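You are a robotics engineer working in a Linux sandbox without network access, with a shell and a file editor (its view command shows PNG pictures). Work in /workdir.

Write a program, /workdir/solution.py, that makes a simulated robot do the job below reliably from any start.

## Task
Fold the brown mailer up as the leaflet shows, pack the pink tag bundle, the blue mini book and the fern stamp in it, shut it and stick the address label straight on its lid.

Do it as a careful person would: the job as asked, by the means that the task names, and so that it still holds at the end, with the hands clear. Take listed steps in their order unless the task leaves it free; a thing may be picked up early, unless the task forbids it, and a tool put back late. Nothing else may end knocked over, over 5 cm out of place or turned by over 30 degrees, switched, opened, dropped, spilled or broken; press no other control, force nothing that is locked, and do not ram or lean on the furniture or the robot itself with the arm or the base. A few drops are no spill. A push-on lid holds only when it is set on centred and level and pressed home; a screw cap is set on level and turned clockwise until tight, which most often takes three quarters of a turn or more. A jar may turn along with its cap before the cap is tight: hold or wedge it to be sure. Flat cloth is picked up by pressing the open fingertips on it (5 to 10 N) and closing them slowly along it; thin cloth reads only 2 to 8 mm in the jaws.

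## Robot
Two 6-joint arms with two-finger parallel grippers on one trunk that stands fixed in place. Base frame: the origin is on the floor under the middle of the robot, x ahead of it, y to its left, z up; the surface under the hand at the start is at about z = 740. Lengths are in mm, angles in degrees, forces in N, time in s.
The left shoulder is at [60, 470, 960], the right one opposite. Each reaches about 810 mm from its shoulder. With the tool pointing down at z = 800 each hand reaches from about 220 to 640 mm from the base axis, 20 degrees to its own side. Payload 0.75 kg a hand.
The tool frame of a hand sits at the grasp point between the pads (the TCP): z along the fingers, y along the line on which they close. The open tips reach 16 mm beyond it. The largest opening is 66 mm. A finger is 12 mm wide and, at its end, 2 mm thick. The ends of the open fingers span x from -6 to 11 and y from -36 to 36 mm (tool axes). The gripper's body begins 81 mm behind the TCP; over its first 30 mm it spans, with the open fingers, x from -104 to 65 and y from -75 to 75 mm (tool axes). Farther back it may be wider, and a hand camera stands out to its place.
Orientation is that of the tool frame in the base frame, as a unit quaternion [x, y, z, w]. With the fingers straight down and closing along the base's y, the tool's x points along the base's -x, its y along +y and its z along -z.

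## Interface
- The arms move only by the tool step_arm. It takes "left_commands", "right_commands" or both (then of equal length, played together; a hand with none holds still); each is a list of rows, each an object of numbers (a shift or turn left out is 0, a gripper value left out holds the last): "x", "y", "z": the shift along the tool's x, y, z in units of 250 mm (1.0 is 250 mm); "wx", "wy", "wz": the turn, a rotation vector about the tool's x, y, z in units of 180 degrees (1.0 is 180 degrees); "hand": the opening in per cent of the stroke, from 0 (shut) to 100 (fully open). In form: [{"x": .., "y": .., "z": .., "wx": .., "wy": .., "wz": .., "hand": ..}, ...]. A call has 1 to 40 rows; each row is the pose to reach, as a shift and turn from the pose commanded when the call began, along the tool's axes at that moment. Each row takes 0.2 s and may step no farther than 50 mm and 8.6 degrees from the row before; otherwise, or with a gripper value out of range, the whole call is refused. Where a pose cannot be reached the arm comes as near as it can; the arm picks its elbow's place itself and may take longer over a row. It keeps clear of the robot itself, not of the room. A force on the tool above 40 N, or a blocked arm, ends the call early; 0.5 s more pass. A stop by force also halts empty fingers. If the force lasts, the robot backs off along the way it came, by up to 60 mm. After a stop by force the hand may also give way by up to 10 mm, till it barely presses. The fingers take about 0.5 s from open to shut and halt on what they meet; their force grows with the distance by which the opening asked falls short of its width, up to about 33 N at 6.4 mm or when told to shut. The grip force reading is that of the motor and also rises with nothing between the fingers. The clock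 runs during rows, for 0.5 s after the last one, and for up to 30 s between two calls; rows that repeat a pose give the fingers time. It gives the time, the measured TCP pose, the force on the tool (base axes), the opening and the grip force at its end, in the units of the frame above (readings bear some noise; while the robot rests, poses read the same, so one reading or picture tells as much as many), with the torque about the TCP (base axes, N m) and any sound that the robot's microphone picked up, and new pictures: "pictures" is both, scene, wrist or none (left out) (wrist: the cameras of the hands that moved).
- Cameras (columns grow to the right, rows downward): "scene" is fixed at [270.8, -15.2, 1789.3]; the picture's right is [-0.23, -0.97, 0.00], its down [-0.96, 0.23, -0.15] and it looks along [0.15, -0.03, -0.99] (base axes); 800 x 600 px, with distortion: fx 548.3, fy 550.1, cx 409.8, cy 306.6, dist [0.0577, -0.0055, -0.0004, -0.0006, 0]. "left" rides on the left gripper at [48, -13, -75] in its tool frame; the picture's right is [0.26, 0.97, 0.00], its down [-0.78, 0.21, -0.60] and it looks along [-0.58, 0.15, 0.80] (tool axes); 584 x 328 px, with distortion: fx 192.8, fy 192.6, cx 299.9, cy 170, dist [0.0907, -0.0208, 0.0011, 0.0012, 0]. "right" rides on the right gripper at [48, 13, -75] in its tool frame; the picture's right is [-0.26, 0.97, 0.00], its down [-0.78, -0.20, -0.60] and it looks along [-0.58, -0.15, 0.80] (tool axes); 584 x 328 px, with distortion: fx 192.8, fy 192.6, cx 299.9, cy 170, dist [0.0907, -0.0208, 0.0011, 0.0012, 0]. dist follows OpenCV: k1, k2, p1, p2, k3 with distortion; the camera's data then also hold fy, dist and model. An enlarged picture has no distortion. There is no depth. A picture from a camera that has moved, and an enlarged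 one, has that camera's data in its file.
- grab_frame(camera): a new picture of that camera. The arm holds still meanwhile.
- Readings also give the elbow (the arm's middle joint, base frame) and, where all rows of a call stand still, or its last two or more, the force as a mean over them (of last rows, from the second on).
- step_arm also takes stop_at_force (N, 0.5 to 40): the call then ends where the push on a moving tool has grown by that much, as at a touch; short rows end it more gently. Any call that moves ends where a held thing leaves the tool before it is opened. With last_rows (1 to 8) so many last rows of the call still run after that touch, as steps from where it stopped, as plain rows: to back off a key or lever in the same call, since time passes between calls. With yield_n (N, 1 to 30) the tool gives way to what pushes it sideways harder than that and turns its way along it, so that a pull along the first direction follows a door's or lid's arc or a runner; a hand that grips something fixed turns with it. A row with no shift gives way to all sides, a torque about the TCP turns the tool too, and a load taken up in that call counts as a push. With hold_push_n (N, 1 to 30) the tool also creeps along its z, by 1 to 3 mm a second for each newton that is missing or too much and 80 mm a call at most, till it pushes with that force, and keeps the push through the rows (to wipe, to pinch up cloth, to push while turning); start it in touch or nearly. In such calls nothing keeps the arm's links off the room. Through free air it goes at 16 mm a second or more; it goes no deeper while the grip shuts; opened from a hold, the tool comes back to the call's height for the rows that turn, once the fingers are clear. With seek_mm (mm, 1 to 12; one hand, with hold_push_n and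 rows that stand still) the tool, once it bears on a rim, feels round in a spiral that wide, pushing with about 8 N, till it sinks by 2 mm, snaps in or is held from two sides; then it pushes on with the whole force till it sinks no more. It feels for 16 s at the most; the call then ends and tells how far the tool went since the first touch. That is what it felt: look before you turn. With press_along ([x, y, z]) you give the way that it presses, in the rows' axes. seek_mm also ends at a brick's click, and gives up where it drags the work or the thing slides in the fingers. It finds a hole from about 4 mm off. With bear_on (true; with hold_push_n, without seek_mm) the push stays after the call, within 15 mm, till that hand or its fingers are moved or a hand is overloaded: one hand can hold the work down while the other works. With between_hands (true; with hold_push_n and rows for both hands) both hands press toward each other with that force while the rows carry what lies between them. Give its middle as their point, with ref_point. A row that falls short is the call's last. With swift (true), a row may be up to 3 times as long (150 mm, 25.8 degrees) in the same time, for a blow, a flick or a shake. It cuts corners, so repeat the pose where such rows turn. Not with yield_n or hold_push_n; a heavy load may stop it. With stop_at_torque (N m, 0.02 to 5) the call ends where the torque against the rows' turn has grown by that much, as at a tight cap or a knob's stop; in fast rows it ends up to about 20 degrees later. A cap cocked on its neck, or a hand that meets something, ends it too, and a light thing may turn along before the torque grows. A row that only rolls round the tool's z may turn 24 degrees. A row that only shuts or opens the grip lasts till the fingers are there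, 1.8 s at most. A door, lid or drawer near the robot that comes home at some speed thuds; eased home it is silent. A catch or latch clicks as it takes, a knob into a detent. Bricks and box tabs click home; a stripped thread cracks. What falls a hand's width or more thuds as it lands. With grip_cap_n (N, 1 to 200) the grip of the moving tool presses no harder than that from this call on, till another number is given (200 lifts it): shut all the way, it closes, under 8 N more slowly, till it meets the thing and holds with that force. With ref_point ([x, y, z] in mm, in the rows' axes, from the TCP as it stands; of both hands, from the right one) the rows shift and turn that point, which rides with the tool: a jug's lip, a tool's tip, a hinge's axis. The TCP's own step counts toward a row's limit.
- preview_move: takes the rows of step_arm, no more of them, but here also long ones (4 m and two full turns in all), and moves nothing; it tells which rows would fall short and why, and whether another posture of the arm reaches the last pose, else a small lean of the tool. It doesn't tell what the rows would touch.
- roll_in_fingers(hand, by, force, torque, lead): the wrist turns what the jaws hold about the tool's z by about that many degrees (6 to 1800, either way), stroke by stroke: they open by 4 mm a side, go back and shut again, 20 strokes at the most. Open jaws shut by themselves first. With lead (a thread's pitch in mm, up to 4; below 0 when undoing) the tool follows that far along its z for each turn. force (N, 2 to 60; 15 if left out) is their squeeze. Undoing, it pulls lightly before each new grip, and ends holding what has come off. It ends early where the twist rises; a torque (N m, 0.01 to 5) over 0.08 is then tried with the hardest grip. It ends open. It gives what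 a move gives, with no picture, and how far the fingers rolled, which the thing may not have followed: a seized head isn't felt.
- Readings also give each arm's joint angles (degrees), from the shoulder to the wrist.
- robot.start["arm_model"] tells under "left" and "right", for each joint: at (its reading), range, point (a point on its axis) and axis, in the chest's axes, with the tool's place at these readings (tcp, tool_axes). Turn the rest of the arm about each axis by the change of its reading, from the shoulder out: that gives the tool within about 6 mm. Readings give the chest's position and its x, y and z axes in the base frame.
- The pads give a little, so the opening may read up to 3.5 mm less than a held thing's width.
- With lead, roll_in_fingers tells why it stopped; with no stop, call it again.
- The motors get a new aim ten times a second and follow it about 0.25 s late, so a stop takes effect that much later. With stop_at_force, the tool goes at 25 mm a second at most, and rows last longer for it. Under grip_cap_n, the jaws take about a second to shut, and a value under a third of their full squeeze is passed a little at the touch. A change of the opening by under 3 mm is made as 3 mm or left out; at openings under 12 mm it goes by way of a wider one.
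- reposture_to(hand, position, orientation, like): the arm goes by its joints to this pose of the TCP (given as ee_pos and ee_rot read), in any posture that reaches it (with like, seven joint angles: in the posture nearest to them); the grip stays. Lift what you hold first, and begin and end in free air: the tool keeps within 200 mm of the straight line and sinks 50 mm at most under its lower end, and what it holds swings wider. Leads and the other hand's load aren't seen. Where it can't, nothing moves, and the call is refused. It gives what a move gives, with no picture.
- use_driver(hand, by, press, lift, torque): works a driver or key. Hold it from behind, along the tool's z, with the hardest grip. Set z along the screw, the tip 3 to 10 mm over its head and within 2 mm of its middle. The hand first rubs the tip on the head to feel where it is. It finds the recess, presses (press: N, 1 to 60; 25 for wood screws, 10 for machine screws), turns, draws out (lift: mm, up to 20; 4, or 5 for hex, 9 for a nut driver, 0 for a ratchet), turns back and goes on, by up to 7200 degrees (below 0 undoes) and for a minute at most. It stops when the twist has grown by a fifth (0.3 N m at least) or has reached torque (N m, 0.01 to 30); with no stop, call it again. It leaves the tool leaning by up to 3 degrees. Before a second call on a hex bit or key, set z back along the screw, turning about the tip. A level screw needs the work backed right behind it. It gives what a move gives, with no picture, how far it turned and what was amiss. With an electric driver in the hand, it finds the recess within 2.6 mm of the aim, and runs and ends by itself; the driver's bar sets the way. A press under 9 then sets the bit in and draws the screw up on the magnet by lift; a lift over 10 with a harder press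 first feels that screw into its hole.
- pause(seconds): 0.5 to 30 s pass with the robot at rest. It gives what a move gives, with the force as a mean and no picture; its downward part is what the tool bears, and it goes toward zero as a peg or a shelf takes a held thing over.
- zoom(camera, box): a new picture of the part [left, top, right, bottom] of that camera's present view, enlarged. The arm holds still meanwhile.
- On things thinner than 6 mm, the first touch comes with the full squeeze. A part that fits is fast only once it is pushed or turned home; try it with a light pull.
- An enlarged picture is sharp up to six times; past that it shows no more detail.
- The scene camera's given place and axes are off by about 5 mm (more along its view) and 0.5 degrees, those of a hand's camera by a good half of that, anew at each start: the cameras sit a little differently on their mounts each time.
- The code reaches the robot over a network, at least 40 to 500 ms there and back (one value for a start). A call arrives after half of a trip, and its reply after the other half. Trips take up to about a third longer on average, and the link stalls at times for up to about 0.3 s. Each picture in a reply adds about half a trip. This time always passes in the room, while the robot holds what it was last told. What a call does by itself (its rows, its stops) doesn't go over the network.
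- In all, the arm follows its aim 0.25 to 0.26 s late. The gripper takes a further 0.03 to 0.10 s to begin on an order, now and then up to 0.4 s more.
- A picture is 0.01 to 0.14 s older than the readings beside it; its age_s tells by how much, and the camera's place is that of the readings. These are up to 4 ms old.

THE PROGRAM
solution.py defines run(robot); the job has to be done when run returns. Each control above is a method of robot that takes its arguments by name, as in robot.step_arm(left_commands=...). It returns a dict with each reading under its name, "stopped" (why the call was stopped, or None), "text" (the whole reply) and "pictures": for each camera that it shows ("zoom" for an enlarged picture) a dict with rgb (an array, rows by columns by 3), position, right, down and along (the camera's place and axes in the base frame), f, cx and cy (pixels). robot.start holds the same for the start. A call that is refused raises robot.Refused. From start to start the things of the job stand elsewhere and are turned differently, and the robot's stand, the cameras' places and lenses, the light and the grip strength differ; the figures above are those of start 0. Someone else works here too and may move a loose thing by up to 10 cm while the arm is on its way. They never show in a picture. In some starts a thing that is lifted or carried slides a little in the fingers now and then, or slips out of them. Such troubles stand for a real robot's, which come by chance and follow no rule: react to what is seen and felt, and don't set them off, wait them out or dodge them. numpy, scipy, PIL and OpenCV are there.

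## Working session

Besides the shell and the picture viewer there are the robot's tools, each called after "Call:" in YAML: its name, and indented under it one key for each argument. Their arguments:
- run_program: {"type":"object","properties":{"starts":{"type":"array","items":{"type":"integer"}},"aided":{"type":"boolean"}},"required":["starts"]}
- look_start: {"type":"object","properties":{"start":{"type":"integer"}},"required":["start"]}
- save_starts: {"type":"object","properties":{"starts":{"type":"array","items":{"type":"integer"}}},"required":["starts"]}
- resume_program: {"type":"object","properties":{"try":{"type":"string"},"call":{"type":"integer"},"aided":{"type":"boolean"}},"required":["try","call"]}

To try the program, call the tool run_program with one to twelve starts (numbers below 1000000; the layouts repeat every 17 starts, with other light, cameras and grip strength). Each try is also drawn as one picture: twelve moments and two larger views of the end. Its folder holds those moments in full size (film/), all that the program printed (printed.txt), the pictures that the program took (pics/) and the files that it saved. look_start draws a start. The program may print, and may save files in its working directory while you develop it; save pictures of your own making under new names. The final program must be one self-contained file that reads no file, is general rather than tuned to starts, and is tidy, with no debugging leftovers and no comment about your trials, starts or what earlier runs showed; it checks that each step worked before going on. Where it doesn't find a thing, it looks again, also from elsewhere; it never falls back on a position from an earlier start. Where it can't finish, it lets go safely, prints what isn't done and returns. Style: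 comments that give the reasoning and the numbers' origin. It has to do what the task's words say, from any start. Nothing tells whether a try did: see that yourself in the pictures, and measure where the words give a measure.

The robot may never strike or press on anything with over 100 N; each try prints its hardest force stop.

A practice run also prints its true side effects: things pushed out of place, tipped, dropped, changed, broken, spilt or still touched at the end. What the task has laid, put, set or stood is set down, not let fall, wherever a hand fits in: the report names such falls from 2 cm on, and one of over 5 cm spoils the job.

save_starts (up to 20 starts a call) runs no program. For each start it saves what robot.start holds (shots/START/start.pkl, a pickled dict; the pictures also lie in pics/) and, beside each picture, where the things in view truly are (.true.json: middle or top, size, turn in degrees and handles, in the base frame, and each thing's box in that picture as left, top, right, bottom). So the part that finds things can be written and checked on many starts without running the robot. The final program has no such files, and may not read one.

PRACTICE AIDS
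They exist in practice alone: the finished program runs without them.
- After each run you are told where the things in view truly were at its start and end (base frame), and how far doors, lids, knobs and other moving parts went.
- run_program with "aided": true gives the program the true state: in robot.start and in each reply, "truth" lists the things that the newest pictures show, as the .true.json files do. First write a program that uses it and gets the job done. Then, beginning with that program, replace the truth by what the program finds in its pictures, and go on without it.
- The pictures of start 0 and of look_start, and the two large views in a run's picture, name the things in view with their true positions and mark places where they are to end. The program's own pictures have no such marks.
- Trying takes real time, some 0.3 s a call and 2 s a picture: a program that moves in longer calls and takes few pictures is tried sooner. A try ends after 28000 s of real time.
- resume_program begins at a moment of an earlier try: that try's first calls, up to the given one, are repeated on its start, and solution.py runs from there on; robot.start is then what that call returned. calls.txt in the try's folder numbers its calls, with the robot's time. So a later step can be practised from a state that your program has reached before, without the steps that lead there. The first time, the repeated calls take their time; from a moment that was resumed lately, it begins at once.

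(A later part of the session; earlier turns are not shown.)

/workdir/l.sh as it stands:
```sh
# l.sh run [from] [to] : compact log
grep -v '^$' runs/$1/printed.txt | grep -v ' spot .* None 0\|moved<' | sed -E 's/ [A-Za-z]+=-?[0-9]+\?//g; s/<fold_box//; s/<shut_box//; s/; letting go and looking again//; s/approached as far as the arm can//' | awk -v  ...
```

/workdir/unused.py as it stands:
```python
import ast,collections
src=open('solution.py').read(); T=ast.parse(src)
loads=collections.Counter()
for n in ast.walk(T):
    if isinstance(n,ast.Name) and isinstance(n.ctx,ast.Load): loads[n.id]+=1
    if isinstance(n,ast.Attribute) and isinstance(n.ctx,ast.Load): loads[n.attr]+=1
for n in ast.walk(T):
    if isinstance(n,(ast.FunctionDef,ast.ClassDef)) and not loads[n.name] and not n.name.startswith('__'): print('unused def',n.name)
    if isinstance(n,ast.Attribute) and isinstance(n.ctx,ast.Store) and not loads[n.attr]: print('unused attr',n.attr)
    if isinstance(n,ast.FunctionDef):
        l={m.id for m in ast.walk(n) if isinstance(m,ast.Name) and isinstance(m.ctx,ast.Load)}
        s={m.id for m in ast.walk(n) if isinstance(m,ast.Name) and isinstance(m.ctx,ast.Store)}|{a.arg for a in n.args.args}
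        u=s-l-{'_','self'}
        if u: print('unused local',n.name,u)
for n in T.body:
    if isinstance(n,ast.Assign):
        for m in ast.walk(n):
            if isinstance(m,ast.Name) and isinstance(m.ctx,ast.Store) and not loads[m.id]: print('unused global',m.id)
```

```bash
cd /workdir && python3 sm.py 079 | cut -c1-220 | head -80; wc -l src/*.py
```

```text
112: RF0 RF0 h RF89 RB0 RB0 h [wide 293] RB81 [wide 317] BB87 [wide 328] sw88/74 mv be89 fe84 be89 fe86 h CU49 [wide 505] sw87/84 [wide 517] sw86/88 sw86/88 r78/41 r83/98 mv h CU50 r79/38 r81/99 mv P [wide 718] ! P P . F
113: RF0 RF0 h h RF89 RB0 RB0 h [wide 326] RB79 [wide 347] BB87 [wide 360] sw87/76 mv be88 fe86 be88 fe87 h CU49 [wide 524] sw85/85 [wide 535] sw85/86 sw86/86 r81/37 r81/100 mv h CU49 r83/36 r75/97 r80/100 mv P P P . FL5
114: RF0 RF0 h RF89 RB0 RB0 h [wide 288] RB81 [wide 312] BB87 [wide 323] sw89/75 mv be89 fe88 be89 fe84 mv h CU49 [wide 509] sw86/85 r78/39 r81/100 mv h CU50 r80/38 r83/97 mv P P P . FL61 W W . LID87 LB SM | qmin 0.74 Fm
115: RF0 RF0 h h h [wide 233] RF87 RB0 RB0 h [wide 359] RB81 [wide 383] BB87 [wide 395] sw87/75 mv be88 fe87 be90 fe86 mv h CU49 [wide 571] sw87/84 [wide 584] sw85/86 r82/37 r82/98 mv mv h CU49 r81/36 r80/100 mv P P [wid
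116: RF0 RF0 h RF88 RB0 RB0 h [wide 290] RB80 [wide 313] BB88 [wide 324] sw88/76 mv be87 fe88 be90 fe86 h CU49 [wide 490] sw86/85 r82/36 r74/60 r70/106 r80/100 mv h CU49 r84/34 r79/56 r71/104 r81/99 mv [wide 669] ! P P P
117: RF0 RF0 h h RF89 RB0 RB0 h [wide 322] RB80 [wide 344] BB90 [wide 357] sw80/76 mv be88 fe87 be88 fe88 h CU49 [wide 530] sw86/86 sw86/86 sw86/86 r77/40 r81/99 mv h CU49 r80/40 r81/99 mv P P P . FL64 W W . LID86 LB SM 
118: RF0 RF0 h h RF89 RB0 RB0 h [wide 330] RB80 [wide 355] BB90 [wide 368] sw82/75 mv be90 fe86 be88 fe87 mv h CU49 [wide 552] sw87/86 r80/36 r81/99 mv h h CU49 r82/40 r82/99 mv P P P . FL60 W W . LID87 LB SM | qmin 0.79
119: RF0 RF0 h h RF89 RB0 RB0 h [wide 320] RB80 [wide 344] BB91 [wide 354] sw77/76 mv be90 fe89 be88 fe86 h CU48 [wide 526] sw88/86 r83/36 r73/62 r70/109 r80/100 mv h CU51 r82/37 r79/52 r75/97 r81/100 mv P P P . FL61 W W
120: RF0 RF0 h h RF89 RB0 RB0 h [wide 328] RB81 [wide 352] BB93 [wide 365] sw77/78 be90 fe87 be88 fe87 mv h CU49 [wide 545] sw86/87 sw87/87 sw87/87 r77/40 r81/99 mv h CU50 r81/36 r82/98 mv P P P . FL62 W W . LID87 LB SM 
121: RF0 RF0 h h RF91 RB0 RB0 h [wide 332] RB81 [wide 356] BB87 [wide 369] sw88/77 mv be87 fe87 be88 fe87 h CU49 [wide 542] sw87/85 r82/38 r72/61 r70/109 r80/100 mv mv h h [wide 726] ! r80/37 r78/54 r74/98 r81/99 mv P P 
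128: RF0 RF0 h h RF86 RB0 RB0 h [wide 322] RB79 [wide 346] BB88 [wide 359] sw83/76 mv be88 fe86 be89 fe86 mv h CU49 [wide 537] sw86/85 sw86/86 [wide 561] sw86/87 r81/38 r81/99 mv h CU50 r83/38 r77/58 r80/100 mv P P P . F
145: RF0 RF0 h h h RF84 RB0 RB0 h [wide 367] RB81 [wide 391] BB89 [wide 404] sw77/76 mv be90 fe88 be90 fe85 mv h CU49 [wide 587] sw87/87 r73/44 r80/100 mv h CU50 r76/43 r81/100 mv P P P . FL62 W W . LID86 LB SM | qmin 0.
    67 src/a_base.py
   175 src/b_model.py
    54 src/c_view.py
   289 src/d_arm.py
   150 src/e_fit.py
    71 src/f_survey.py
    98 src/g_things.py
   208 src/g_track.py
   278 src/h_bench.py
   426 src/i_fold.py
   325 src/j_pack.py
  2141 total
```

```bash
cd /workdir && sh l.sh 079_start121 | cut -c1-200 | head -150
```

```text
survey  @287,16,3.2 [-1.  -1.2  0.2] [-1.6 -0.   0.2  4.4  0.3 -1.4] [-0.1  0.1  0.   0.7 -0.1 -1.3]
95 124s raise_front: @396,0,0.2 | err -0.5 1.0 -0.5  q 0.77
114 156s raise_front: @407,-1,0.2 | err 0.0 0.1 -0.2  q 0.78
155 213s hook<raise_front: F=9 @408,-1,-0.8 | err -0.3 1.0 0.5  q 0.77
195 270s hook<raise_front: F=26 @408,0,-0.8 | err -0.0 0.8 0.3  q 0.68
219 328s raise_front: F=91 FeL=-31 FeR=-31 @409,1,-0.8 | err 0.1 0.1 -0.2  q 0.76
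238 364s raise_back: F=91 FeL=-31 FeR=-31 @341,32,0.2 | err -0.4 1.2 -0.4  q 0.81
256 394s raise_back: F=91 FeL=-31 FeR=-31 @324,35,0.2 | err -0.1 0.6 -0.1  q 0.83
291 447s hook<raise_back: F=91 FeL=-31 FeR=-31 @324,34,0.2 | err -0.7 0.5 0.0  q 0.83
332 542s raise_back: F=91 B=81 lid=-3 FeL=-31 FeR=-31 @319,33,1.2 | err -0.5 0.6 0.3  q 0.89 0.89 0.89 0.63
356 614s bend_back: F=88 B=87 lid=3 FeL=-31 BeL=-17 FeR=-31 @317,33,2.2 | err -0.2 0.8 -0.3  q 0.9 0.9 0.83 0.83
369 652s set_wall: F=88 B=77 FeL=-31 BeL=-17 FeR=-31 @318,33,1.2 | err -0.6 1.1 0.3  q 0.88 0.88 0.88 0.88
388 689s hold_for_ear<fold_back_ear: F=86 B=77 FeL=-31 FeR=-31 @342,7,1.2 | err -0.8 0.0 -0.2  q 0.87
409 739s fold_back_ear: F=88 B=73 BeL=87 FeR=-31 BeR=-17 @342,7,1.2 | err -0.8 -0.1 -0.3  q 0.87
427 788s fold_front_ear: F=85 B=73 FeL=87 FeR=-31 BeR=-17 @341,7,1.2 | err -0.4 0.2 0.0  q 0.89
447 840s fold_back_ear: F=85 B=72 FeL=87 BeL=87 BeR=88 @341,7,1.2 | err -0.1 0.3 0.1  q 0.88
465 890s fold_front_ear: F=85 B=72 FeL=87 BeL=87 FeR=87 @340,6,1.2 | err -0.4 0.8 -0.5  q 0.89
508 948s hook<build_side: F=86 B=72 FeL=87 iL=17 FeR=87 @340,6,1.2 | err -0.5 0.8 -0.5  q 0.89
530 993s curl_strip<build_side: F=85 B=72 FeL=87 BeL=87 oL=49 FeR=87 BeR=88 @338,8,2.2 | err -0.3 0.7 -0.5  q 0.82
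542 1023s set_wall<build_side: F=87 B=85 FeL=87 oL=49 iL=18 FeR=87 @335,8,0.2 | err -0.1 0.6 -0.3  q 0.91 0.91 0.91 0.82
559 1067s roll_strip<build_side: F=85 B=85 FeL=90 BeL=90 oL=90 tL=82 iL=38 FeR=87 @341,2,-3.8 | err -0.4 0.4 -0.2  q 0.74
567 1077s roll_strip<build_side: F=85 B=85 FeL=89 BeL=89 oL=86 tL=72 iL=61 FeR=87 @348,2,-3.8 | err -0.2 0.5 -0.2  q 0.74
575 1085s roll_strip<build_side: F=85 B=85 FeL=90 BeL=90 oL=90 tL=70 iL=109 FeR=87 @355,3,-3.8 | err -0.5 0.4 -0.1  q 0.89
  NOTE 581 heard: click, click
584 1095s roll_strip<build_side: F=88 B=88 FeL=90 BeL=90 oL=90 tL=80 iL=100 FeR=87 @357,5,-3.8 | err 0.2 1.1 0.3  q 0.66
594 1111s build_side: F=89 B=88 lid=-2 FeL=90 BeL=90 oL=90 tL=80 iL=99 @346,82,2.2 | err -0.7 0.1 -0.4 {'inner R': 28, 'top R': -28} q 0.81
  600 grip 2.5 miss [-0.9  1.7 -1. ]
613 1136s build_side: F=90 B=88 FeL=90 BeL=90 oL=90 tL=80 iL=99 @341,84,-0.8 | err 0.0 -0.3 0.1 {'inner R': 30, 'top R': -30} q 0.81
656 1190s hook<build_side: F=90 B=88 FeL=90 BeL=90 oL=90 tL=80 iL=99 @341,83,-0.8 | err 0.2 0.4 0.2 {'inner R': 31, 'top R': -30} q 0.8
699 1245s hook<build_side: F=90 B=89 lid=-2 FeL=90 BeL=90 oL=90 tL=80 iL=99 iR=16 @341,84,-0.8 | err -0.5 -0.0 -0.0 {'top R': -25} q 0.81
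  NOTE 715 stopped in row 1 (left hand): the force on the tool passed its limit at 40 N (the readings are from after the stop); the commanded pose is now the measured one
  FAILED at 715 build_side:1790>curl_strip:1699>ungrip:1218>move:2297>move:539
stopped in row 1 (left hand): the force on the tool passed its limit at 40 N (the readings are from after the stop); the commanded pose is now the measured one
726 1299s fold_box: F=90 B=89 lid=-2 FeL=90 BeL=90 oL=90 tL=80 iL=99 oR=49 iR=18 @340,80,-1.8 | err -0.7 -0.3 0.1 {'inner R': 25, 'top R': -29} q 0.78 0.78 0.7 0.78
747 1356s roll_strip<build_side: F=89 B=88 oL=87 tL=77 iL=99 FeR=90 BeR=90 oR=90 tR=80 iR=37 @340,80,-0.8 | err 0.0 -0.4 -0.5  q 0.83
755 1366s roll_strip<build_side: F=89 B=88 oL=88 tL=77 iL=99 FeR=89 BeR=89 oR=87 tR=78 iR=54 @345,76,-1.8 | err -0.5 -0.6 0.5 {'outer R': 5} q 0.84
763 1374s roll_strip<build_side: F=89 B=88 oL=88 tL=77 iL=99 FeR=90 BeR=90 oR=89 tR=74 iR=98 @345,74,-1.8 | err -0.4 -0.7 0.3 {'outer R': 4, 'back ear R': -5} q 0.81
  NOTE 770 heard: click, click
773 1385s roll_strip<build_side: F=89 B=89 oL=88 tL=77 iL=99 FeR=90 BeR=90 oR=90 tR=81 iR=99 @347,70,-1.8 | err -0.5 0.6 0.3 {'back ear R': -5} q 0.83
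783 1403s build_side: F=91 B=89 FeR=90 BeR=90 oR=90 tR=81 iR=98 @363,-24,0.2 | err -0.1 -0.0 -0.1 {'back ear R': -5} q 0.79
788 spot pink tag bundle l 0.72 (array([432., 332., 748.]), -90) ('err', array([ 0., -0.,  0.]), 0)
  795 grip 49.5 miss [ 0.9  0.3 -1.2]
796 spot pink tag bundle l 0.72 (array([433., 331., 747.]), 90) ('err', array([ 0., -1., -1.]), 0)
799 1426s pack: F=89 B=89 FeL=90 BeL=90 oL=90 tL=80 iL=99 @363,-24,0.2 | err 0.2 -0.1 -0.1  q 0.82
818 spot blue mini book l 0.74 (array([543., 328., 748.]), 69) ('err', array([-0., -1.,  0.]), 1)
  826 grip 53.6 miss [-1.1  1.8  1.1]
827 spot blue mini book l 0.70 (array([541., 329., 749.]), 69) ('err', array([0., 0., 1.]), 0)
830 1470s pack: F=89 B=89 FeL=90 BeL=90 oL=90 tL=80 iL=99 @363,-24,0.2 | err 0.2 -0.2 -0.1  q 0.84
849 spot fern stamp l 0.51 (array([334., 389., 748.]), -90) ('err', array([ 0., -2.,  0.]), 0)
  855 grip 39.5 miss [ 0.7 -0.6 -0.5]
856 spot fern stamp l 0.37 (array([334., 389., 748.]), 86) ('err', array([ 0., -2., -1.]), -4)
859 1513s pack: F=89 B=89 FeL=90 BeL=90 oL=90 tL=80 iL=99 @364,-25,0.2 | err -0.7 0.8 -0.1  q 0.84
877 1534s shut_box: F=90 B=89 FeL=90 oL=90 tL=80 FeR=90 oR=90 tR=81 iR=98 @364,-25,0.2 | err -0.9 1.0 -0.2  q 0.84
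  881 grip 2.5 miss [-1.  -0.1 -1.3]
901 1573s fold_flap: F=89 B=89 FeL=90 oL=88 tL=77 iL=99 FeR=90 BeR=90 oR=90 tR=81 iR=98 @363,-25,0.2 | err -0.8 0.7 -0.3 {'back ear R': -5} q 0.8
916 1607s fold_wing: F=89 B=90 FeL=90 oL=88 tL=77 iL=99 FeR=90 BeR=90 oR=90 tR=81 iR=98 @363,-25,0.2 | err -0.6 0.3 -0.2 {'back ear R': -5} q 0.8
  921 grip 2.5 miss [ 0.8 -1.7  1.7]
941 1661s fold_wing: F=89 B=89 lid=-6 FeL=90 BeL=90 wL=100 oL=90 tL=80 iL=99 FeR=90 oR=87 tR=78 iR=98 @363,-25,-0.8 | err 0.4 0.4 0.1 {'back': 2} q 0.78
949 1671s shut_box: F=90 B=90 lid=-7 FeL=90 wL=100 oL=90 tL=80 FeR=90 wR=101 oR=90 tR=81 iR=98 @363,-26,0.2 | err -0.2 0.9 -0.2 {'lid': 5} q 0.81
974 1717s shut_lid: F=90 B=92 lid=87 FeL=90 oL=90 tL=80 iL=99 FeR=90 wR=101 oR=90 tR=81 iR=98 @363,-25,0.2 | err -0.8 0.3 0.0 {'lid': 5} q 0.76
982 spot label r 0.73 (array([ 378., -332.,  815.]), -19) ('err', array([-1.,  2.,  0.]), 0)
  987 grip 0.4 miss [1.4 1.9 2. ]
label style 0 tilt 46
991 1750s stick_label: F=90 B=92 lid=86 FeL=90 oL=90 tL=80 FeR=90 BeR=90 wR=101 oR=90 tR=81 iR=98 @363,-25,0.2 | err -1.2 0.5 -0.2 {'lid': 5, 'back ear R': -5} q 0.81
997 label in hand (np.float32(0.7660686), array([-2.8, -0.7,  0. ]), 0) (array([-2.8, -0.7,  0. ]), np.float64(0.0)) width 0.4
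1025 1809s smooth_label: F=90 B=92 lid=87 FeL=90 oL=90 tL=80 iL=99 FeR=90 wR=101 oR=90 tR=81 iR=98 @363,-25,0.2 | err -0.8 0.0 -0.0 {'lid': 4} q 0.8
The label lies 0 degrees off straight.
The mailer is folded, packed, shut and labelled.
```

```bash
cd /workdir && mkdir -p old/src_079 && cp src/*.py old/src_079/ && cat src/*.py > solution.py && python3 unused.py; awk 'length>120' solution.py | wc -l; python3 -c "import ast;ast.parse(open('solution.py').read())"; cat src/a_base.py src/b_model.py src/c_view.py
```

```text
unused def run
0
"""Fold a cardboard mailer, pack three things into it, shut it and stick the address label on its lid.

The flat blank serves first as a target, by which the errors of the arms and cameras are measured.
From then on a hinged model of the mailer is fitted to the pictures after each move, and each step
is repeated, from whatever that shows, until its crease stands where it should. Since card springs
back, creases are bent well past square. Lengths are in mm, angles in degrees and forces in N.
"""
import re
from contextlib import suppress

import numpy as np
import cv2
from scipy.spatial.transform import Rotation as Rot

X, Y, Z = np.eye(3)
TABLE = 740.0           # height of the table top, from the task


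def vec(*x):
    return np.array(x, float)


def unit(v):
    v = np.asarray(v, float)
    return v / np.linalg.norm(v)


def turn(rotvec):
    """Rotation matrix of a rotation vector in degrees."""
    return cv2.Rodrigues(np.radians(np.asarray(rotvec, float)))[0]


def turn_of(R):
    """Rotation vector of a matrix, in degrees."""
    return np.degrees(Rot.from_matrix(R).as_rotvec())


def axes(z, y):
    """Tool orientation with the fingers along z, closing as nearly as possible along y."""
    z = unit(z)
    y = unit(np.asarray(y, float) - z * np.dot(y, z))
    return np.column_stack([np.cross(y, z), y, z])


def cosd(a):
    return np.cos(np.radians(a))


def sind(a):
    return np.sin(np.radians(a))


def wrap(a, period=360.0):
    return (a + period / 2) % period - period / 2


def outside(beyond):
    """Distances from a square corner of points that lie this far beyond its two sides; below zero within."""
    return np.where(beyond.max(1) > 0, np.hypot(*np.maximum(beyond, 0).T), beyond.max(1))


def pointing(heading, tilt, roll=0.0):
    """Tool axes for fingers that point to this compass heading, tilt degrees below the level.

    With no roll the jaws close on a level line and the camera hangs under the hand.
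    """
    return turn(Z * heading) @ turn(Y * (tilt - 90)) @ np.diag([-1.0, 1, -1]) @ turn(Z * roll)


# ---------------------------------------------------------------- the mailer
# Mailer axes: u from the front wall to the back wall, v to the left, w up from the table;
# the origin is under the middle of the bottom. Measures are those of the flat blank, in mm.
CARD = 3.0


def mirrored(half):
    return half + [(u, -v) for u, v in reversed(half)]


def build_panels():
    """name: (parent, point on the crease, axis of folding, outline), parents first."""
    panels = {
        'bottom': (None, (0, 0), Z, mirrored([(-61.5, 93.3), (61.5, 93.3)])),
        'front': ('bottom', (-61.5, 0), Y, mirrored(
            [(-61.5, 90), (-134, 90), (-134, 11), (-127, 8), (-124, 2)])),
        'back': ('bottom', (61.5, 0), -Y, mirrored([(61.5, 90), (134.5, 90)])),
        'lid': ('back', (134.5, 0), -Y, mirrored([(134.5, 82), (255, 82)])),
        'flap': ('lid', (255, 0), -Y, mirrored(
            [(255, 77), (300, 77), (310, 74.3), (317.3, 67), (320, 57)])),
    }
    ear = [(65.3, 89.7), (65.5, 143), (69.5, 146.5), (116.6, 146.5), (130.1, 122.2), (133, 89.7)]
    wing = [(137.3, 81.7), (139.5, 92), (143.7, 101.9), (156.4, 117.8), (171, 131.8),
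            (187.9, 145.2), (224.9, 145.2), (246.4, 81.7)]
    for s, n in ((1, 'L'), (-1, 'R')):
        def side(points, su=1):
            return [(su * u, s * v) for u, v in points]
        panels['front ear ' + n] = ('front', (0, s * 89.7), s * X, side(ear, -1))
        panels['back ear ' + n] = ('back', (0, s * 89.7), s * X, side(ear))
        panels['wing ' + n] = ('lid', (0, s * 81.7), s * X, side(wing))
        panels['outer ' + n] = ('bottom', (0, s * 93.3), s * X, side(
            [(-62.7, 93.3), (-62.7, 166.5), (62.7, 166.5), (62.7, 93.3)]))
        panels['top ' + n] = ('outer ' + n, (0, s * 166.5), s * X, side(
            [(-59.3, 166.5), (-59.3, 173.1), (59.3, 173.1), (59.3, 166.5)]))
        panels['inner ' + n] = ('top ' + n, (0, s * 173.1), s * X, side(
            [(-59.3, 173.1), (-56.1, 243.4), (-44, 243.4), (-43, 246.4), (-23, 246.4), (-22, 243.4),
             (22, 243.4), (23, 246.4), (43, 246.4), (44, 243.4), (56.1, 243.4), (59.3, 173.1)]))
    return panels


PANELS = build_panels()
NAMES = list(PANELS)
SLOTS = [[(su * u, sv * v) for u, v in ((20, 84.4), (45.4, 84.4), (45.4, 89.2), (20, 89.2))]
         for su in (1, -1) for sv in (1, -1)]


def flat_cell(u, v):
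    """Row and column of a point of the blank in FLAT, whose cells are half a millimetre wide."""
    return (np.clip(np.rint(2 * (u + 150)), 0, 979).astype(int),
            np.clip(np.rint(2 * (v + 260)), 0, 1039).astype(int))


def build_flat():
    flat = np.full((980, 1040), -1, np.int16)
    shapes = [(i, p[3]) for i, p in enumerate(PANELS.values())] + [(-1, s) for s in SLOTS]
    for i, outline in shapes:
        row, col = flat_cell(*np.array(outline, float).T)
        cv2.fillPoly(flat, [np.column_stack([col, row]).astype(np.int32)], i)
    return flat


FLAT = build_flat()     # which panel each point of the blank belongs to


def build_rims(step=4.0):
    """Points along each panel's cut edges and its own crease: panel, place, outward normal, whether cut."""
    rims = []
    shapes = [(i, p[3]) for i, p in enumerate(PANELS.values())] + [(0, s) for s in SLOTS]
    for i, outline in shapes:
        outline = np.array(outline, float)
        for a, b in zip(outline, np.roll(outline, -1, 0)):
            length = np.linalg.norm(b - a)
            count = int(length / step) if length > 7 else 0
            for k in range(count):
                p = a + (b - a) * (k + 0.5) / count
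                n = vec(a[1] - b[1], b[0] - a[0]) / length
                if FLAT[flat_cell(*(p - 1.2 * n))] != i:
                    n = -n
                beyond = FLAT[flat_cell(*(p + 1.2 * n))]
                if beyond < i:
                    rims.append((i, *p, *n, beyond < 0))
    rims = np.array(rims)
    zero = np.zeros(len(rims))
    return (rims[:, 0].astype(int), np.column_stack([rims[:, 1:3], zero + CARD / 2]),
            np.column_stack([rims[:, 3:5], zero]), rims[:, 5] > 0)


RIM_PANEL, RIM_POINT, RIM_NORMAL, RIM_CUT = build_rims()


class Mailer:
    """Where the mailer lies and how far each crease is folded, in degrees."""

    def __init__(self, x, y, yaw, folds=None):
        self.x, self.y, self.yaw = x, y, yaw
        self.folds = {name: 0.0 for name in NAMES}
        self.folds.update(folds or {})

    def copy(self, folds=None):
        return Mailer(self.x, self.y, self.yaw, {**self.folds, **(folds or {})})

    @property
    def R(self):
        return turn(Z * self.yaw)

    def at(self, u, v, w):
        return vec(self.x, self.y, TABLE) + self.R @ vec(u, v, w)

    def local(self, p):
        return (p - vec(self.x, self.y, TABLE)) @ self.R

    def apart(self, other):
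        """How far the farthest corner of the bottom, 112 mm from its middle, is from the other's."""
        return np.hypot(self.x - other.x, self.y - other.y) + 112 * np.radians(abs(self.yaw - other.yaw))

    def frames(self):
        """Per panel, the turn and shift that take its points from the flat blank to the room."""
        frames = {}
        for name, (parent, crease, axis, _) in PANELS.items():
            if parent is None:
                frames[name] = (self.R, vec(self.x, self.y, TABLE))
            else:
                R, t = frames[parent]
                Q, c = turn(axis * self.folds[name]), vec(*crease, CARD / 2)
                frames[name] = (R @ Q, t + R @ (c - Q @ c))
        return (np.array([f[0] for f in frames.values()]), np.array([f[1] for f in frames.values()]))

    def point(self, name, u, v, w=CARD / 2):
        """Where a point of the flat blank now is."""
        Rs, ts = self.frames()
        i = NAMES.index(name)
        return Rs[i] @ vec(u, v, w) + ts[i]

    def outline(self):
        """Points along all edges and creases."""
        Rs, ts = self.frames()
        return np.einsum('nij,nj->ni', Rs[RIM_PANEL], RIM_POINT) + ts[RIM_PANEL]


def covered(frames, eye, points, depth=1.0):
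    """Whether card lies on the line from the eye through each point, short of depth times its distance."""
    Rs, ts = frames
    start, along = np.einsum('pi,pij->pj', eye - ts, Rs)[:, None] - CARD / 2 * Z, (points - eye) @ Rs
    s = (1.2 * np.sign(start[..., 2]) - start[..., 2]) / (along[..., 2] + 1e-9)
    panel = FLAT[flat_cell(start[..., 0] + s * along[..., 0], start[..., 1] + s * along[..., 1])]
    return ((panel == np.arange(len(Rs))[:, None]) & (s > 0) & (s < depth)).any(0)


# ---------------------------------------------------------------- the other things
# Length, width and height, largest first: the order in which they stack.
ITEMS = {'pink tag bundle': (95, 50, 16), 'blue mini book': (76, 54, 16), 'fern stamp': (60, 40, 17)}
SIZES = {**ITEMS, 'label': (90, 60, 0), 'feeder': (112, 118, 75)}
LABEL_PLACE = -20       # the leaflet shows the label this far to the right of the lid's middle
LID_TOP = 75            # height of the shut mailer
HOME = (366, -20, 0)    # where both hands can work all round the built box


class Thing:
    """A block: its middle, the heading of its long side, and its size."""

    def __init__(self, centre, yaw, size):
        self.centre, self.yaw, self.size = np.array(centre, float), yaw, np.array(size, float)

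    def at(self, u, v, w=0):
        return self.centre + turn(Z * self.yaw) @ vec(u, v, w)

    def corners(self, margin=0):
        return np.array([self.at(*(self.size / 2 + margin) * (u, v, w))
                         for u in (1, -1) for v in (1, -1) for w in (1, -1)])

    def gap(self, points):
        """How near these points come to the thing, as seen from above."""
        return outside(np.abs((points - self.centre) @ turn(Z * self.yaw))[:, :2] - self.size[:2] / 2).min()


# ---------------------------------------------------------------- pictures
class View:
    """A picture with its camera."""

    def __init__(self, picture):
        self.rgb = picture['rgb']
        self.eye = np.array(picture['position'], float)
        R = np.column_stack([picture['right'], picture['down'], picture['along']]).astype(float)
        self.R = Rot.from_matrix(R).as_matrix()
        self.f = vec(picture['f'], picture.get('fy', picture['f']))
        self.c = vec(picture['cx'], picture['cy'])
        dist = picture.get('dist')
        self.dist = np.zeros(5) if dist is None else np.array(dist, float)

    def moved(self, R, shift, about):
        """The same picture with its camera turned about a point and shifted."""
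        other = object.__new__(View)
        other.__dict__.update(self.__dict__)
        other.R, other.eye = R @ self.R, about + R @ (self.eye - about) + shift
        return other

    def pixel(self, points):
        p = (np.asarray(points, float) - self.eye) @ self.R
        depth = np.maximum(p[..., 2], 1.0)
        # Far outside the picture the lens polynomial would fold points back into it.
        x, y = np.clip(p[..., 0] / depth, -2.2, 2.2), np.clip(p[..., 1] / depth, -2.2, 2.2)
        k1, k2, p1, p2, k3 = self.dist
        r2 = np.minimum(x * x + y * y, 3.2)
        g = 1 + r2 * (k1 + r2 * (k2 + r2 * k3))
        return self.c + self.f * np.stack([x * g + 2 * p1 * x * y + p2 * (r2 + 2 * x * x),
                                           y * g + 2 * p2 * x * y + p1 * (r2 + 2 * y * y)], -1)

    def inside(self, pixels, margin=2):
        h, w = self.rgb.shape[:2]
        return ((pixels[..., 0] > margin) & (pixels[..., 0] < w - 1 - margin)
                & (pixels[..., 1] > margin) & (pixels[..., 1] < h - 1 - margin))

    def sample(self, pixels, image=None):
        """Colours at a table (rows, columns, 2) of pixels; black outside the picture."""
        return cv2.remap(self.rgb if image is None else image, pixels.astype(np.float32), None,
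                         cv2.INTER_LINEAR)

    def plan(self, xs, ys, z):
        """The picture laid on the level z: one row for each of xs, one column for each of ys."""
        grid = np.stack([*np.meshgrid(xs, ys, indexing='ij'), np.full((len(xs), len(ys)), z)], -1)
        return self.sample(self.pixel(grid))


def tints(rgb):
    """Log brightness, log red over green and log green over blue: shade changes only the first."""
    log = np.log(rgb.astype(np.float32) + 6)
    return np.stack([log.mean(-1), log[..., 0] - log[..., 1], log[..., 1] - log[..., 2]], -1)
```

```bash
cd /workdir && cat src/d_arm.py
```

```text
# ---------------------------------------------------------------- arms
JOINTS = [0, 1, 3, 4, 5, 6]     # of the seven readings, the third is not a joint
TIP = vec(2, 0, 16)             # middle of the shut fingertips, in tool axes
JAW = 0.33                      # how far each fingertip is from that middle, for one per cent of opening
FREE = np.zeros(3)              # no push
STIFFNESS = vec(0.9, 4.6, 4.0, 0.3, 1.2, 0.2)       # of the joints, N m for each degree
PLATFORM = vec(185, 833)        # x and z of the front top edge of the slab that the arms stand on
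# Points on the hand's outline, in tool axes: the fingers' rail, the camera and the knob opposite, the wrist.
HAND = np.array([(x, y, z) for xs, ys, zs in (((-22, 22), range(-75, 76, 15), (-81, -111)),
                                              ((-104, -60, 65), (-28, 28), (-81, -111)),
                                              ((-38, 38), (-38, 38), range(-240, -119, 20)))
                 for x in xs for y in ys for z in zs])


class Failed(Exception):
    """A step did not work."""


def one_row(start, goal):
    """The pose on the way to the goal that one row may reach: 50 mm and 8.6 degrees are the limits."""
    shift, turning = goal[0] - start[0], turn_of(goal[1] @ start[1].T)
    part = 1 / max(1, np.linalg.norm(shift) / 49, np.linalg.norm(turning) / 8.4)
    return start[0] + part * shift, turn(part * turning) @ start[1]


class Arm:
    """Kinematics of one arm. Joint angles are as the motors read them; poses are true ones."""

    def __init__(self, side, start):
        model = start['arm_model'][side]
        chest = vec(*start['chest position'])
        self.side, self.sign = side, 1 if side == 'left' else -1
        self.home = np.array(model['at'])[JOINTS]
        self.range = np.array(model['range'])[JOINTS]
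        self.points = np.array(model['point'])[JOINTS] + chest
        self.axes = np.array([unit(a) for a in np.array(model['axis'])[JOINTS]])
        self.tool = (vec(*model['tcp']) + chest, Rot.from_matrix(np.array(model['tool_axes']).T).as_matrix())
        self.offsets = np.zeros(6)      # true joint angles less their readings
        self.mount = np.zeros(6)        # turn and shift of the camera on its mount
        self.q = self.home.copy()       # last reading
        self.aim = self.home.copy()     # where the joints are meant to be
        self.told = self.tool           # the pose last commanded
        self.way = np.zeros(6)          # which way each joint last turned
        self.trim = np.zeros(6)         # what the model of the lag misses
        self.opening = 100.0
        self.push = FREE                # the force that the fingertips are to exert
        self.carrying = False

    def chain(self, q):
        """Joint axes, points on them and the tool pose for these angles."""
        R, t, joint_axes, points = np.eye(3), np.zeros(3), [], []
        for axis, point, angle in zip(self.axes, self.points, q - self.home):
            joint_axes.append(R @ axis)
            points.append(R @ point + t)
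            Q = turn(axis * angle)
            t = t + R @ (point - Q @ point)
            R = R @ Q
        return np.array(joint_axes), np.array(points), R @ self.tool[0] + t, R @ self.tool[1]

    def pose(self, q=None):
        """True place of the fingertips' middle and the tool's axes."""
        _, _, p, R = self.chain((self.q if q is None else q) + self.offsets)
        return p + R @ TIP, R

    def miss(self):
        """From where the fingertips are meant to be to where they are."""
        return self.pose()[0] - self.pose(self.aim)[0]

    def solve(self, tip, R, q):
        """Joint angles near q for this pose, or None if it is out of reach."""
        q = q + self.offsets
        for _ in range(40):
            joint_axes, points, p, now = self.chain(q)
            p = p + now @ TIP
            miss = np.r_[tip - p, 200 * np.radians(turn_of(R @ now.T))]
            if np.abs(miss).max() < 0.02:
                return q - self.offsets
            J = np.vstack([np.cross(joint_axes, p - points).T, 200 * joint_axes.T])
            step = np.degrees(np.linalg.solve(J.T @ J + 4 * np.eye(6), J.T @ miss))
            q = q + step * min(1, 20 / np.abs(step).max())
        return None

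    def postures(self, tip, R):
        """All elbow-up joint angles within the joints' ranges that give this pose."""
        wrist = tip - 216 * R[:, 2] - self.points[1]
        heading = np.degrees(np.arctan2(wrist[1], wrist[0])) * self.axes[0][2]
        found = []
        for roll in (0, 90, 180, -90):
            q = self.solve(tip, R, vec(heading, 25, 90, roll, 50, 0))
            if q is not None:
                q = wrap(q)
                for c in (q, wrap(q * vec(1, 1, 1, 1, -1, 1) + vec(0, 0, 0, 180, 0, 180))):
                    c = self.solve(tip, R, c)
                    if c is not None and self.margin(c) > 0:
                        found.append(c)
                break
        return found

    def room(self, q, poses):
        """The least margin on the way from q through these poses; below zero if one is out of reach.

        A wrist that is nearly straight counts as a small margin, since its joints spin there.
        """
        least = self.margin(q)
        for tip, R, *_ in poses:
            start, now = self.pose(q)
            for part in (0.25, 0.5, 0.75, 1):
                q = self.solve(start + (tip - start) * part, turn(turn_of(R @ now.T) * part) @ now, q)
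                if q is None:
                    return -99
                least = min(least, self.margin(q), abs(q[4]) / 2)
        return least

    def posture_for(self, poses):
        """A rating, and the posture at the first pose that leaves the most room for the others."""
        return max(((min(self.room(q, poses[1:]), 15) - abs(q[3]) / 100 + (q[4] > 0), q)
                    for q in self.postures(*poses[0][:2])), key=lambda option: option[0], default=(-99, None))

    def choose(self, choices, poses, enough=6):
        """The first of the choices whose poses leave enough room, else the one that leaves the most."""
        return max(choices, key=lambda choice: min(self.posture_for(poses(choice))[0], enough))

    def margin(self, q):
        """Degrees left to the nearest end of a joint's range; the elbow locks straight near 11."""
        return min((q - self.range[:, 0]).min(), (self.range[:, 1] - q).min(), q[2] - 20)

    def headroom(self, q):
        """How near the hand is to the platform, in truth or as the robot reckons it from its readings."""
        points = np.vstack([p + HAND @ R.T for _, _, p, R in (self.chain(q), self.chain(q + self.offsets))])
        return outside(points[:, ::2] - PLATFORM).min()

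    def lag(self, q):
        """How far each joint sags under the arm's weight, and how far friction holds it back.

        The links weigh about 0.8, 0.9 and 0.85 kg; the joints give 0.15 degrees for each N m.
        """
        joint_axes, points, p, R = self.chain(q)
        torque = np.zeros(6)
        for kg, centre, joints in ((0.8, 0.45 * points[1] + 0.55 * points[2], 2),
                                   (0.9, (points[2] + points[4]) / 2, 3),
                                   (0.85, p + R @ vec(8, 0, -120), 6)):
            moments = np.cross(centre - points[:joints], -0.00981 * kg * Z)
            torque[:joints] += np.sum(moments * joint_axes[:joints], 1)
        return 0.15 * torque, vec(0.3, 0.24, 0.25, 0.25, 0.17, 0.35) + 0.07 * np.abs(torque)

    def order(self, q):
        """The pose to command so that the joints come to rest at q, exerting self.push."""
        change = q - self.aim
        # Below 0.04 degrees a joint is not worth dragging through its band of friction.
        self.way = np.where(np.abs(change) > 0.04, np.sign(change), self.way)
        self.aim = q
        sag, band = self.lag(q)
        joint_axes, points, p, R = self.chain(q)
        strain = np.cross(joint_axes, p + R @ TIP - points) @ self.push / 1000 / STIFFNESS
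        return self.chain(q - sag + self.way * band + strain + self.trim)[2:]

    def halted(self):
        """A stop makes the pose of that moment the commanded one, and the arm then sags from it."""
        sag, band = self.lag(self.q)
        self.told = self.chain(self.q - sag + np.clip(sag, -band, band))[2:]
        self.aim, self.way, self.push = self.q, np.sign(sag), FREE


class Robot:
    """Both arms, moved by waypoints (fingertip place, tool axes, opening in per cent, push)."""

    def __init__(self, link):
        self.link = link
        self.left, self.right = self.arms = [Arm(side, link.start) for side in ('left', 'right')]
        self.clicks = 0
        self.note(link.start)

    def note(self, reply):
        self.reply = reply
        self.clicks += sum(line.count('click') for line in reply['text'].split('\n') if line.startswith('heard'))
        for arm in self.arms:
            arm.q = np.array(reply[arm.side + '_joint angles'])[JOINTS]
            arm.width = reply[arm.side + '_gripper_width']
        return reply

    def wait(self, seconds):
        self.note(self.link.pause(seconds=seconds))

    def plan(self, paths, step, partly):
        """Joint angles and opening for each row, the hands passing their waypoints together."""
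        state = {arm: (*arm.pose(arm.aim), arm.opening, arm.push) for arm in paths}
        rows = {arm: [] for arm in paths}
        q = {arm: arm.aim for arm in paths}
        for i in range(max(len(path) for path in paths.values())):
            goal = {}
            for arm, path in paths.items():
                given = list(path[i]) if i < len(path) else []
                goal[arm] = [old if new is None else new for old, new in zip(state[arm], given + [None] * 4)]
            turns = {arm: turn_of(goal[arm][1] @ state[arm][1].T) for arm in paths}
            # Room is left below a row's limits for the lag's sake.
            count = max(int(np.ceil(max(np.linalg.norm(goal[arm][0] - state[arm][0]) / step,
                                        np.linalg.norm(goal[arm][3] - state[arm][3]) / 3,
                                        np.linalg.norm(turns[arm]) / 5, 1) - 1e-6)) for arm in paths)
            for arm in paths:
                tip, R, _, push = state[arm]
                for part in np.arange(1, count + 1) / count:
                    q[arm] = arm.solve(tip + (goal[arm][0] - tip) * part, turn(turns[arm] * part) @ R, q[arm])
                    if q[arm] is None or arm.margin(q[arm]) < 0:
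                        if partly:
                            return rows
                        raise Failed('the %s hand cannot reach %s' % (arm.side, np.round(goal[arm][0])))
                    rows[arm].append((q[arm], goal[arm][2], push + (goal[arm][3] - push) * part))
            state = goal
        return rows

    def move(self, paths, step=25, partly=False, **options):
        """Play the waypoints of one hand or both, at most step mm a row; partly: as far as one hand can reach."""
        rows = self.plan(paths, step, partly)
        first, count = 0, len(next(iter(rows.values())))
        while first < count:
            commands = {}
            for arm in rows:
                p0, R0 = arm.told
                commands[arm.side + '_commands'] = lines = []
                for q, arm.opening, arm.push in rows[arm][first:first + 40]:
                    arm.told = p, R = one_row(arm.told, arm.order(q))
                    numbers = np.r_[R0.T @ (p - p0) / 250, turn_of(R0.T @ R) / 180, arm.opening]
                    lines.append(dict(zip(('x', 'y', 'z', 'wx', 'wy', 'wz', 'hand'), map(float, numbers))))
            stopped = self.note(self.link.step_arm(**commands, **options))['stopped']
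            if not stopped and 'out of reach' in self.reply['text']:
                # The robot ends a call short of its own body, and that pose becomes the commanded one.
                for arm in rows:
                    arm.aim = arm.q
                    arm.told = arm.order(arm.q)
                if partly or all(np.linalg.norm(arm.pose()[0] - arm.pose(rows[arm][-1][0])[0]) < 12 for arm in rows):
                    return
                raise Failed('the robot is in its own way')
            if not stopped:
                first += 40
                continue
            for arm in rows:
                arm.halted()
            # Card that brushes both fingers counts as held; losing it is no reason to stop.
            row = re.search(r'row (\d+).*left the tool', stopped)
            if not row or any(arm.carrying for arm in rows):
                raise Failed(stopped)
            first += max(int(row.group(1)) - 1, 0)

    def swing(self, arm, tip, R, later=()):
        """Go by the joints, through free air, into a posture that leaves room for the later poses."""
        rating, q = arm.posture_for([(tip, R), *later])
        if rating < -2:
            raise Failed('the %s hand cannot reach its work' % arm.side)
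        self.repose(arm, q)

    def repose(self, arm, q, splits=3):
        """Go to these joint angles; where the robot finds no way, go by way of their half."""
        start = arm.q
        arm.aim, arm.trim, arm.push = start, np.zeros(6), FREE
        p, R = arm.order(q)
        try:
            self.note(self.link.reposture_to(hand=arm.side, position=p.tolist(), like=np.insert(q, 2, 0).tolist(),
                                             orientation=Rot.from_matrix(R).as_quat().tolist()))
            arm.told = p, R
        except self.link.Refused as refusal:
            arm.aim = start
            if not splits:
                raise Failed(str(refusal))
            self.repose(arm, (start + q) / 2, splits - 1)
            self.repose(arm, q, splits - 1)

    def settle(self, *arms, within=1.0):
        """Trim the command until the fingertips are where they are meant to be.

        A hand that does not come nearer is touching something, and its trim is taken back.
        """
        before = {arm: (np.inf, arm.trim) for arm in arms}
        for _ in range(3):
            paths = {}
            for arm, (last, trim) in list(before.items()):
                off = np.linalg.norm(arm.miss())
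                if off > 0.8 * last and off > 3:
                    arm.trim, paths[arm] = trim, [()]
                    del before[arm]
                elif off > within:
                    before[arm], paths[arm] = (off, arm.trim), [arm.pose(arm.aim)]
                    # A joint that was dragged to the end of its band shows what the model misses.
                    lag = np.where((arm.aim - arm.q) * arm.way > 0, arm.aim - arm.q, 0)
                    arm.trim, arm.aim = arm.trim + lag * min(1, 6 / off), arm.q
            if not paths:
                break
            self.move(paths)
```

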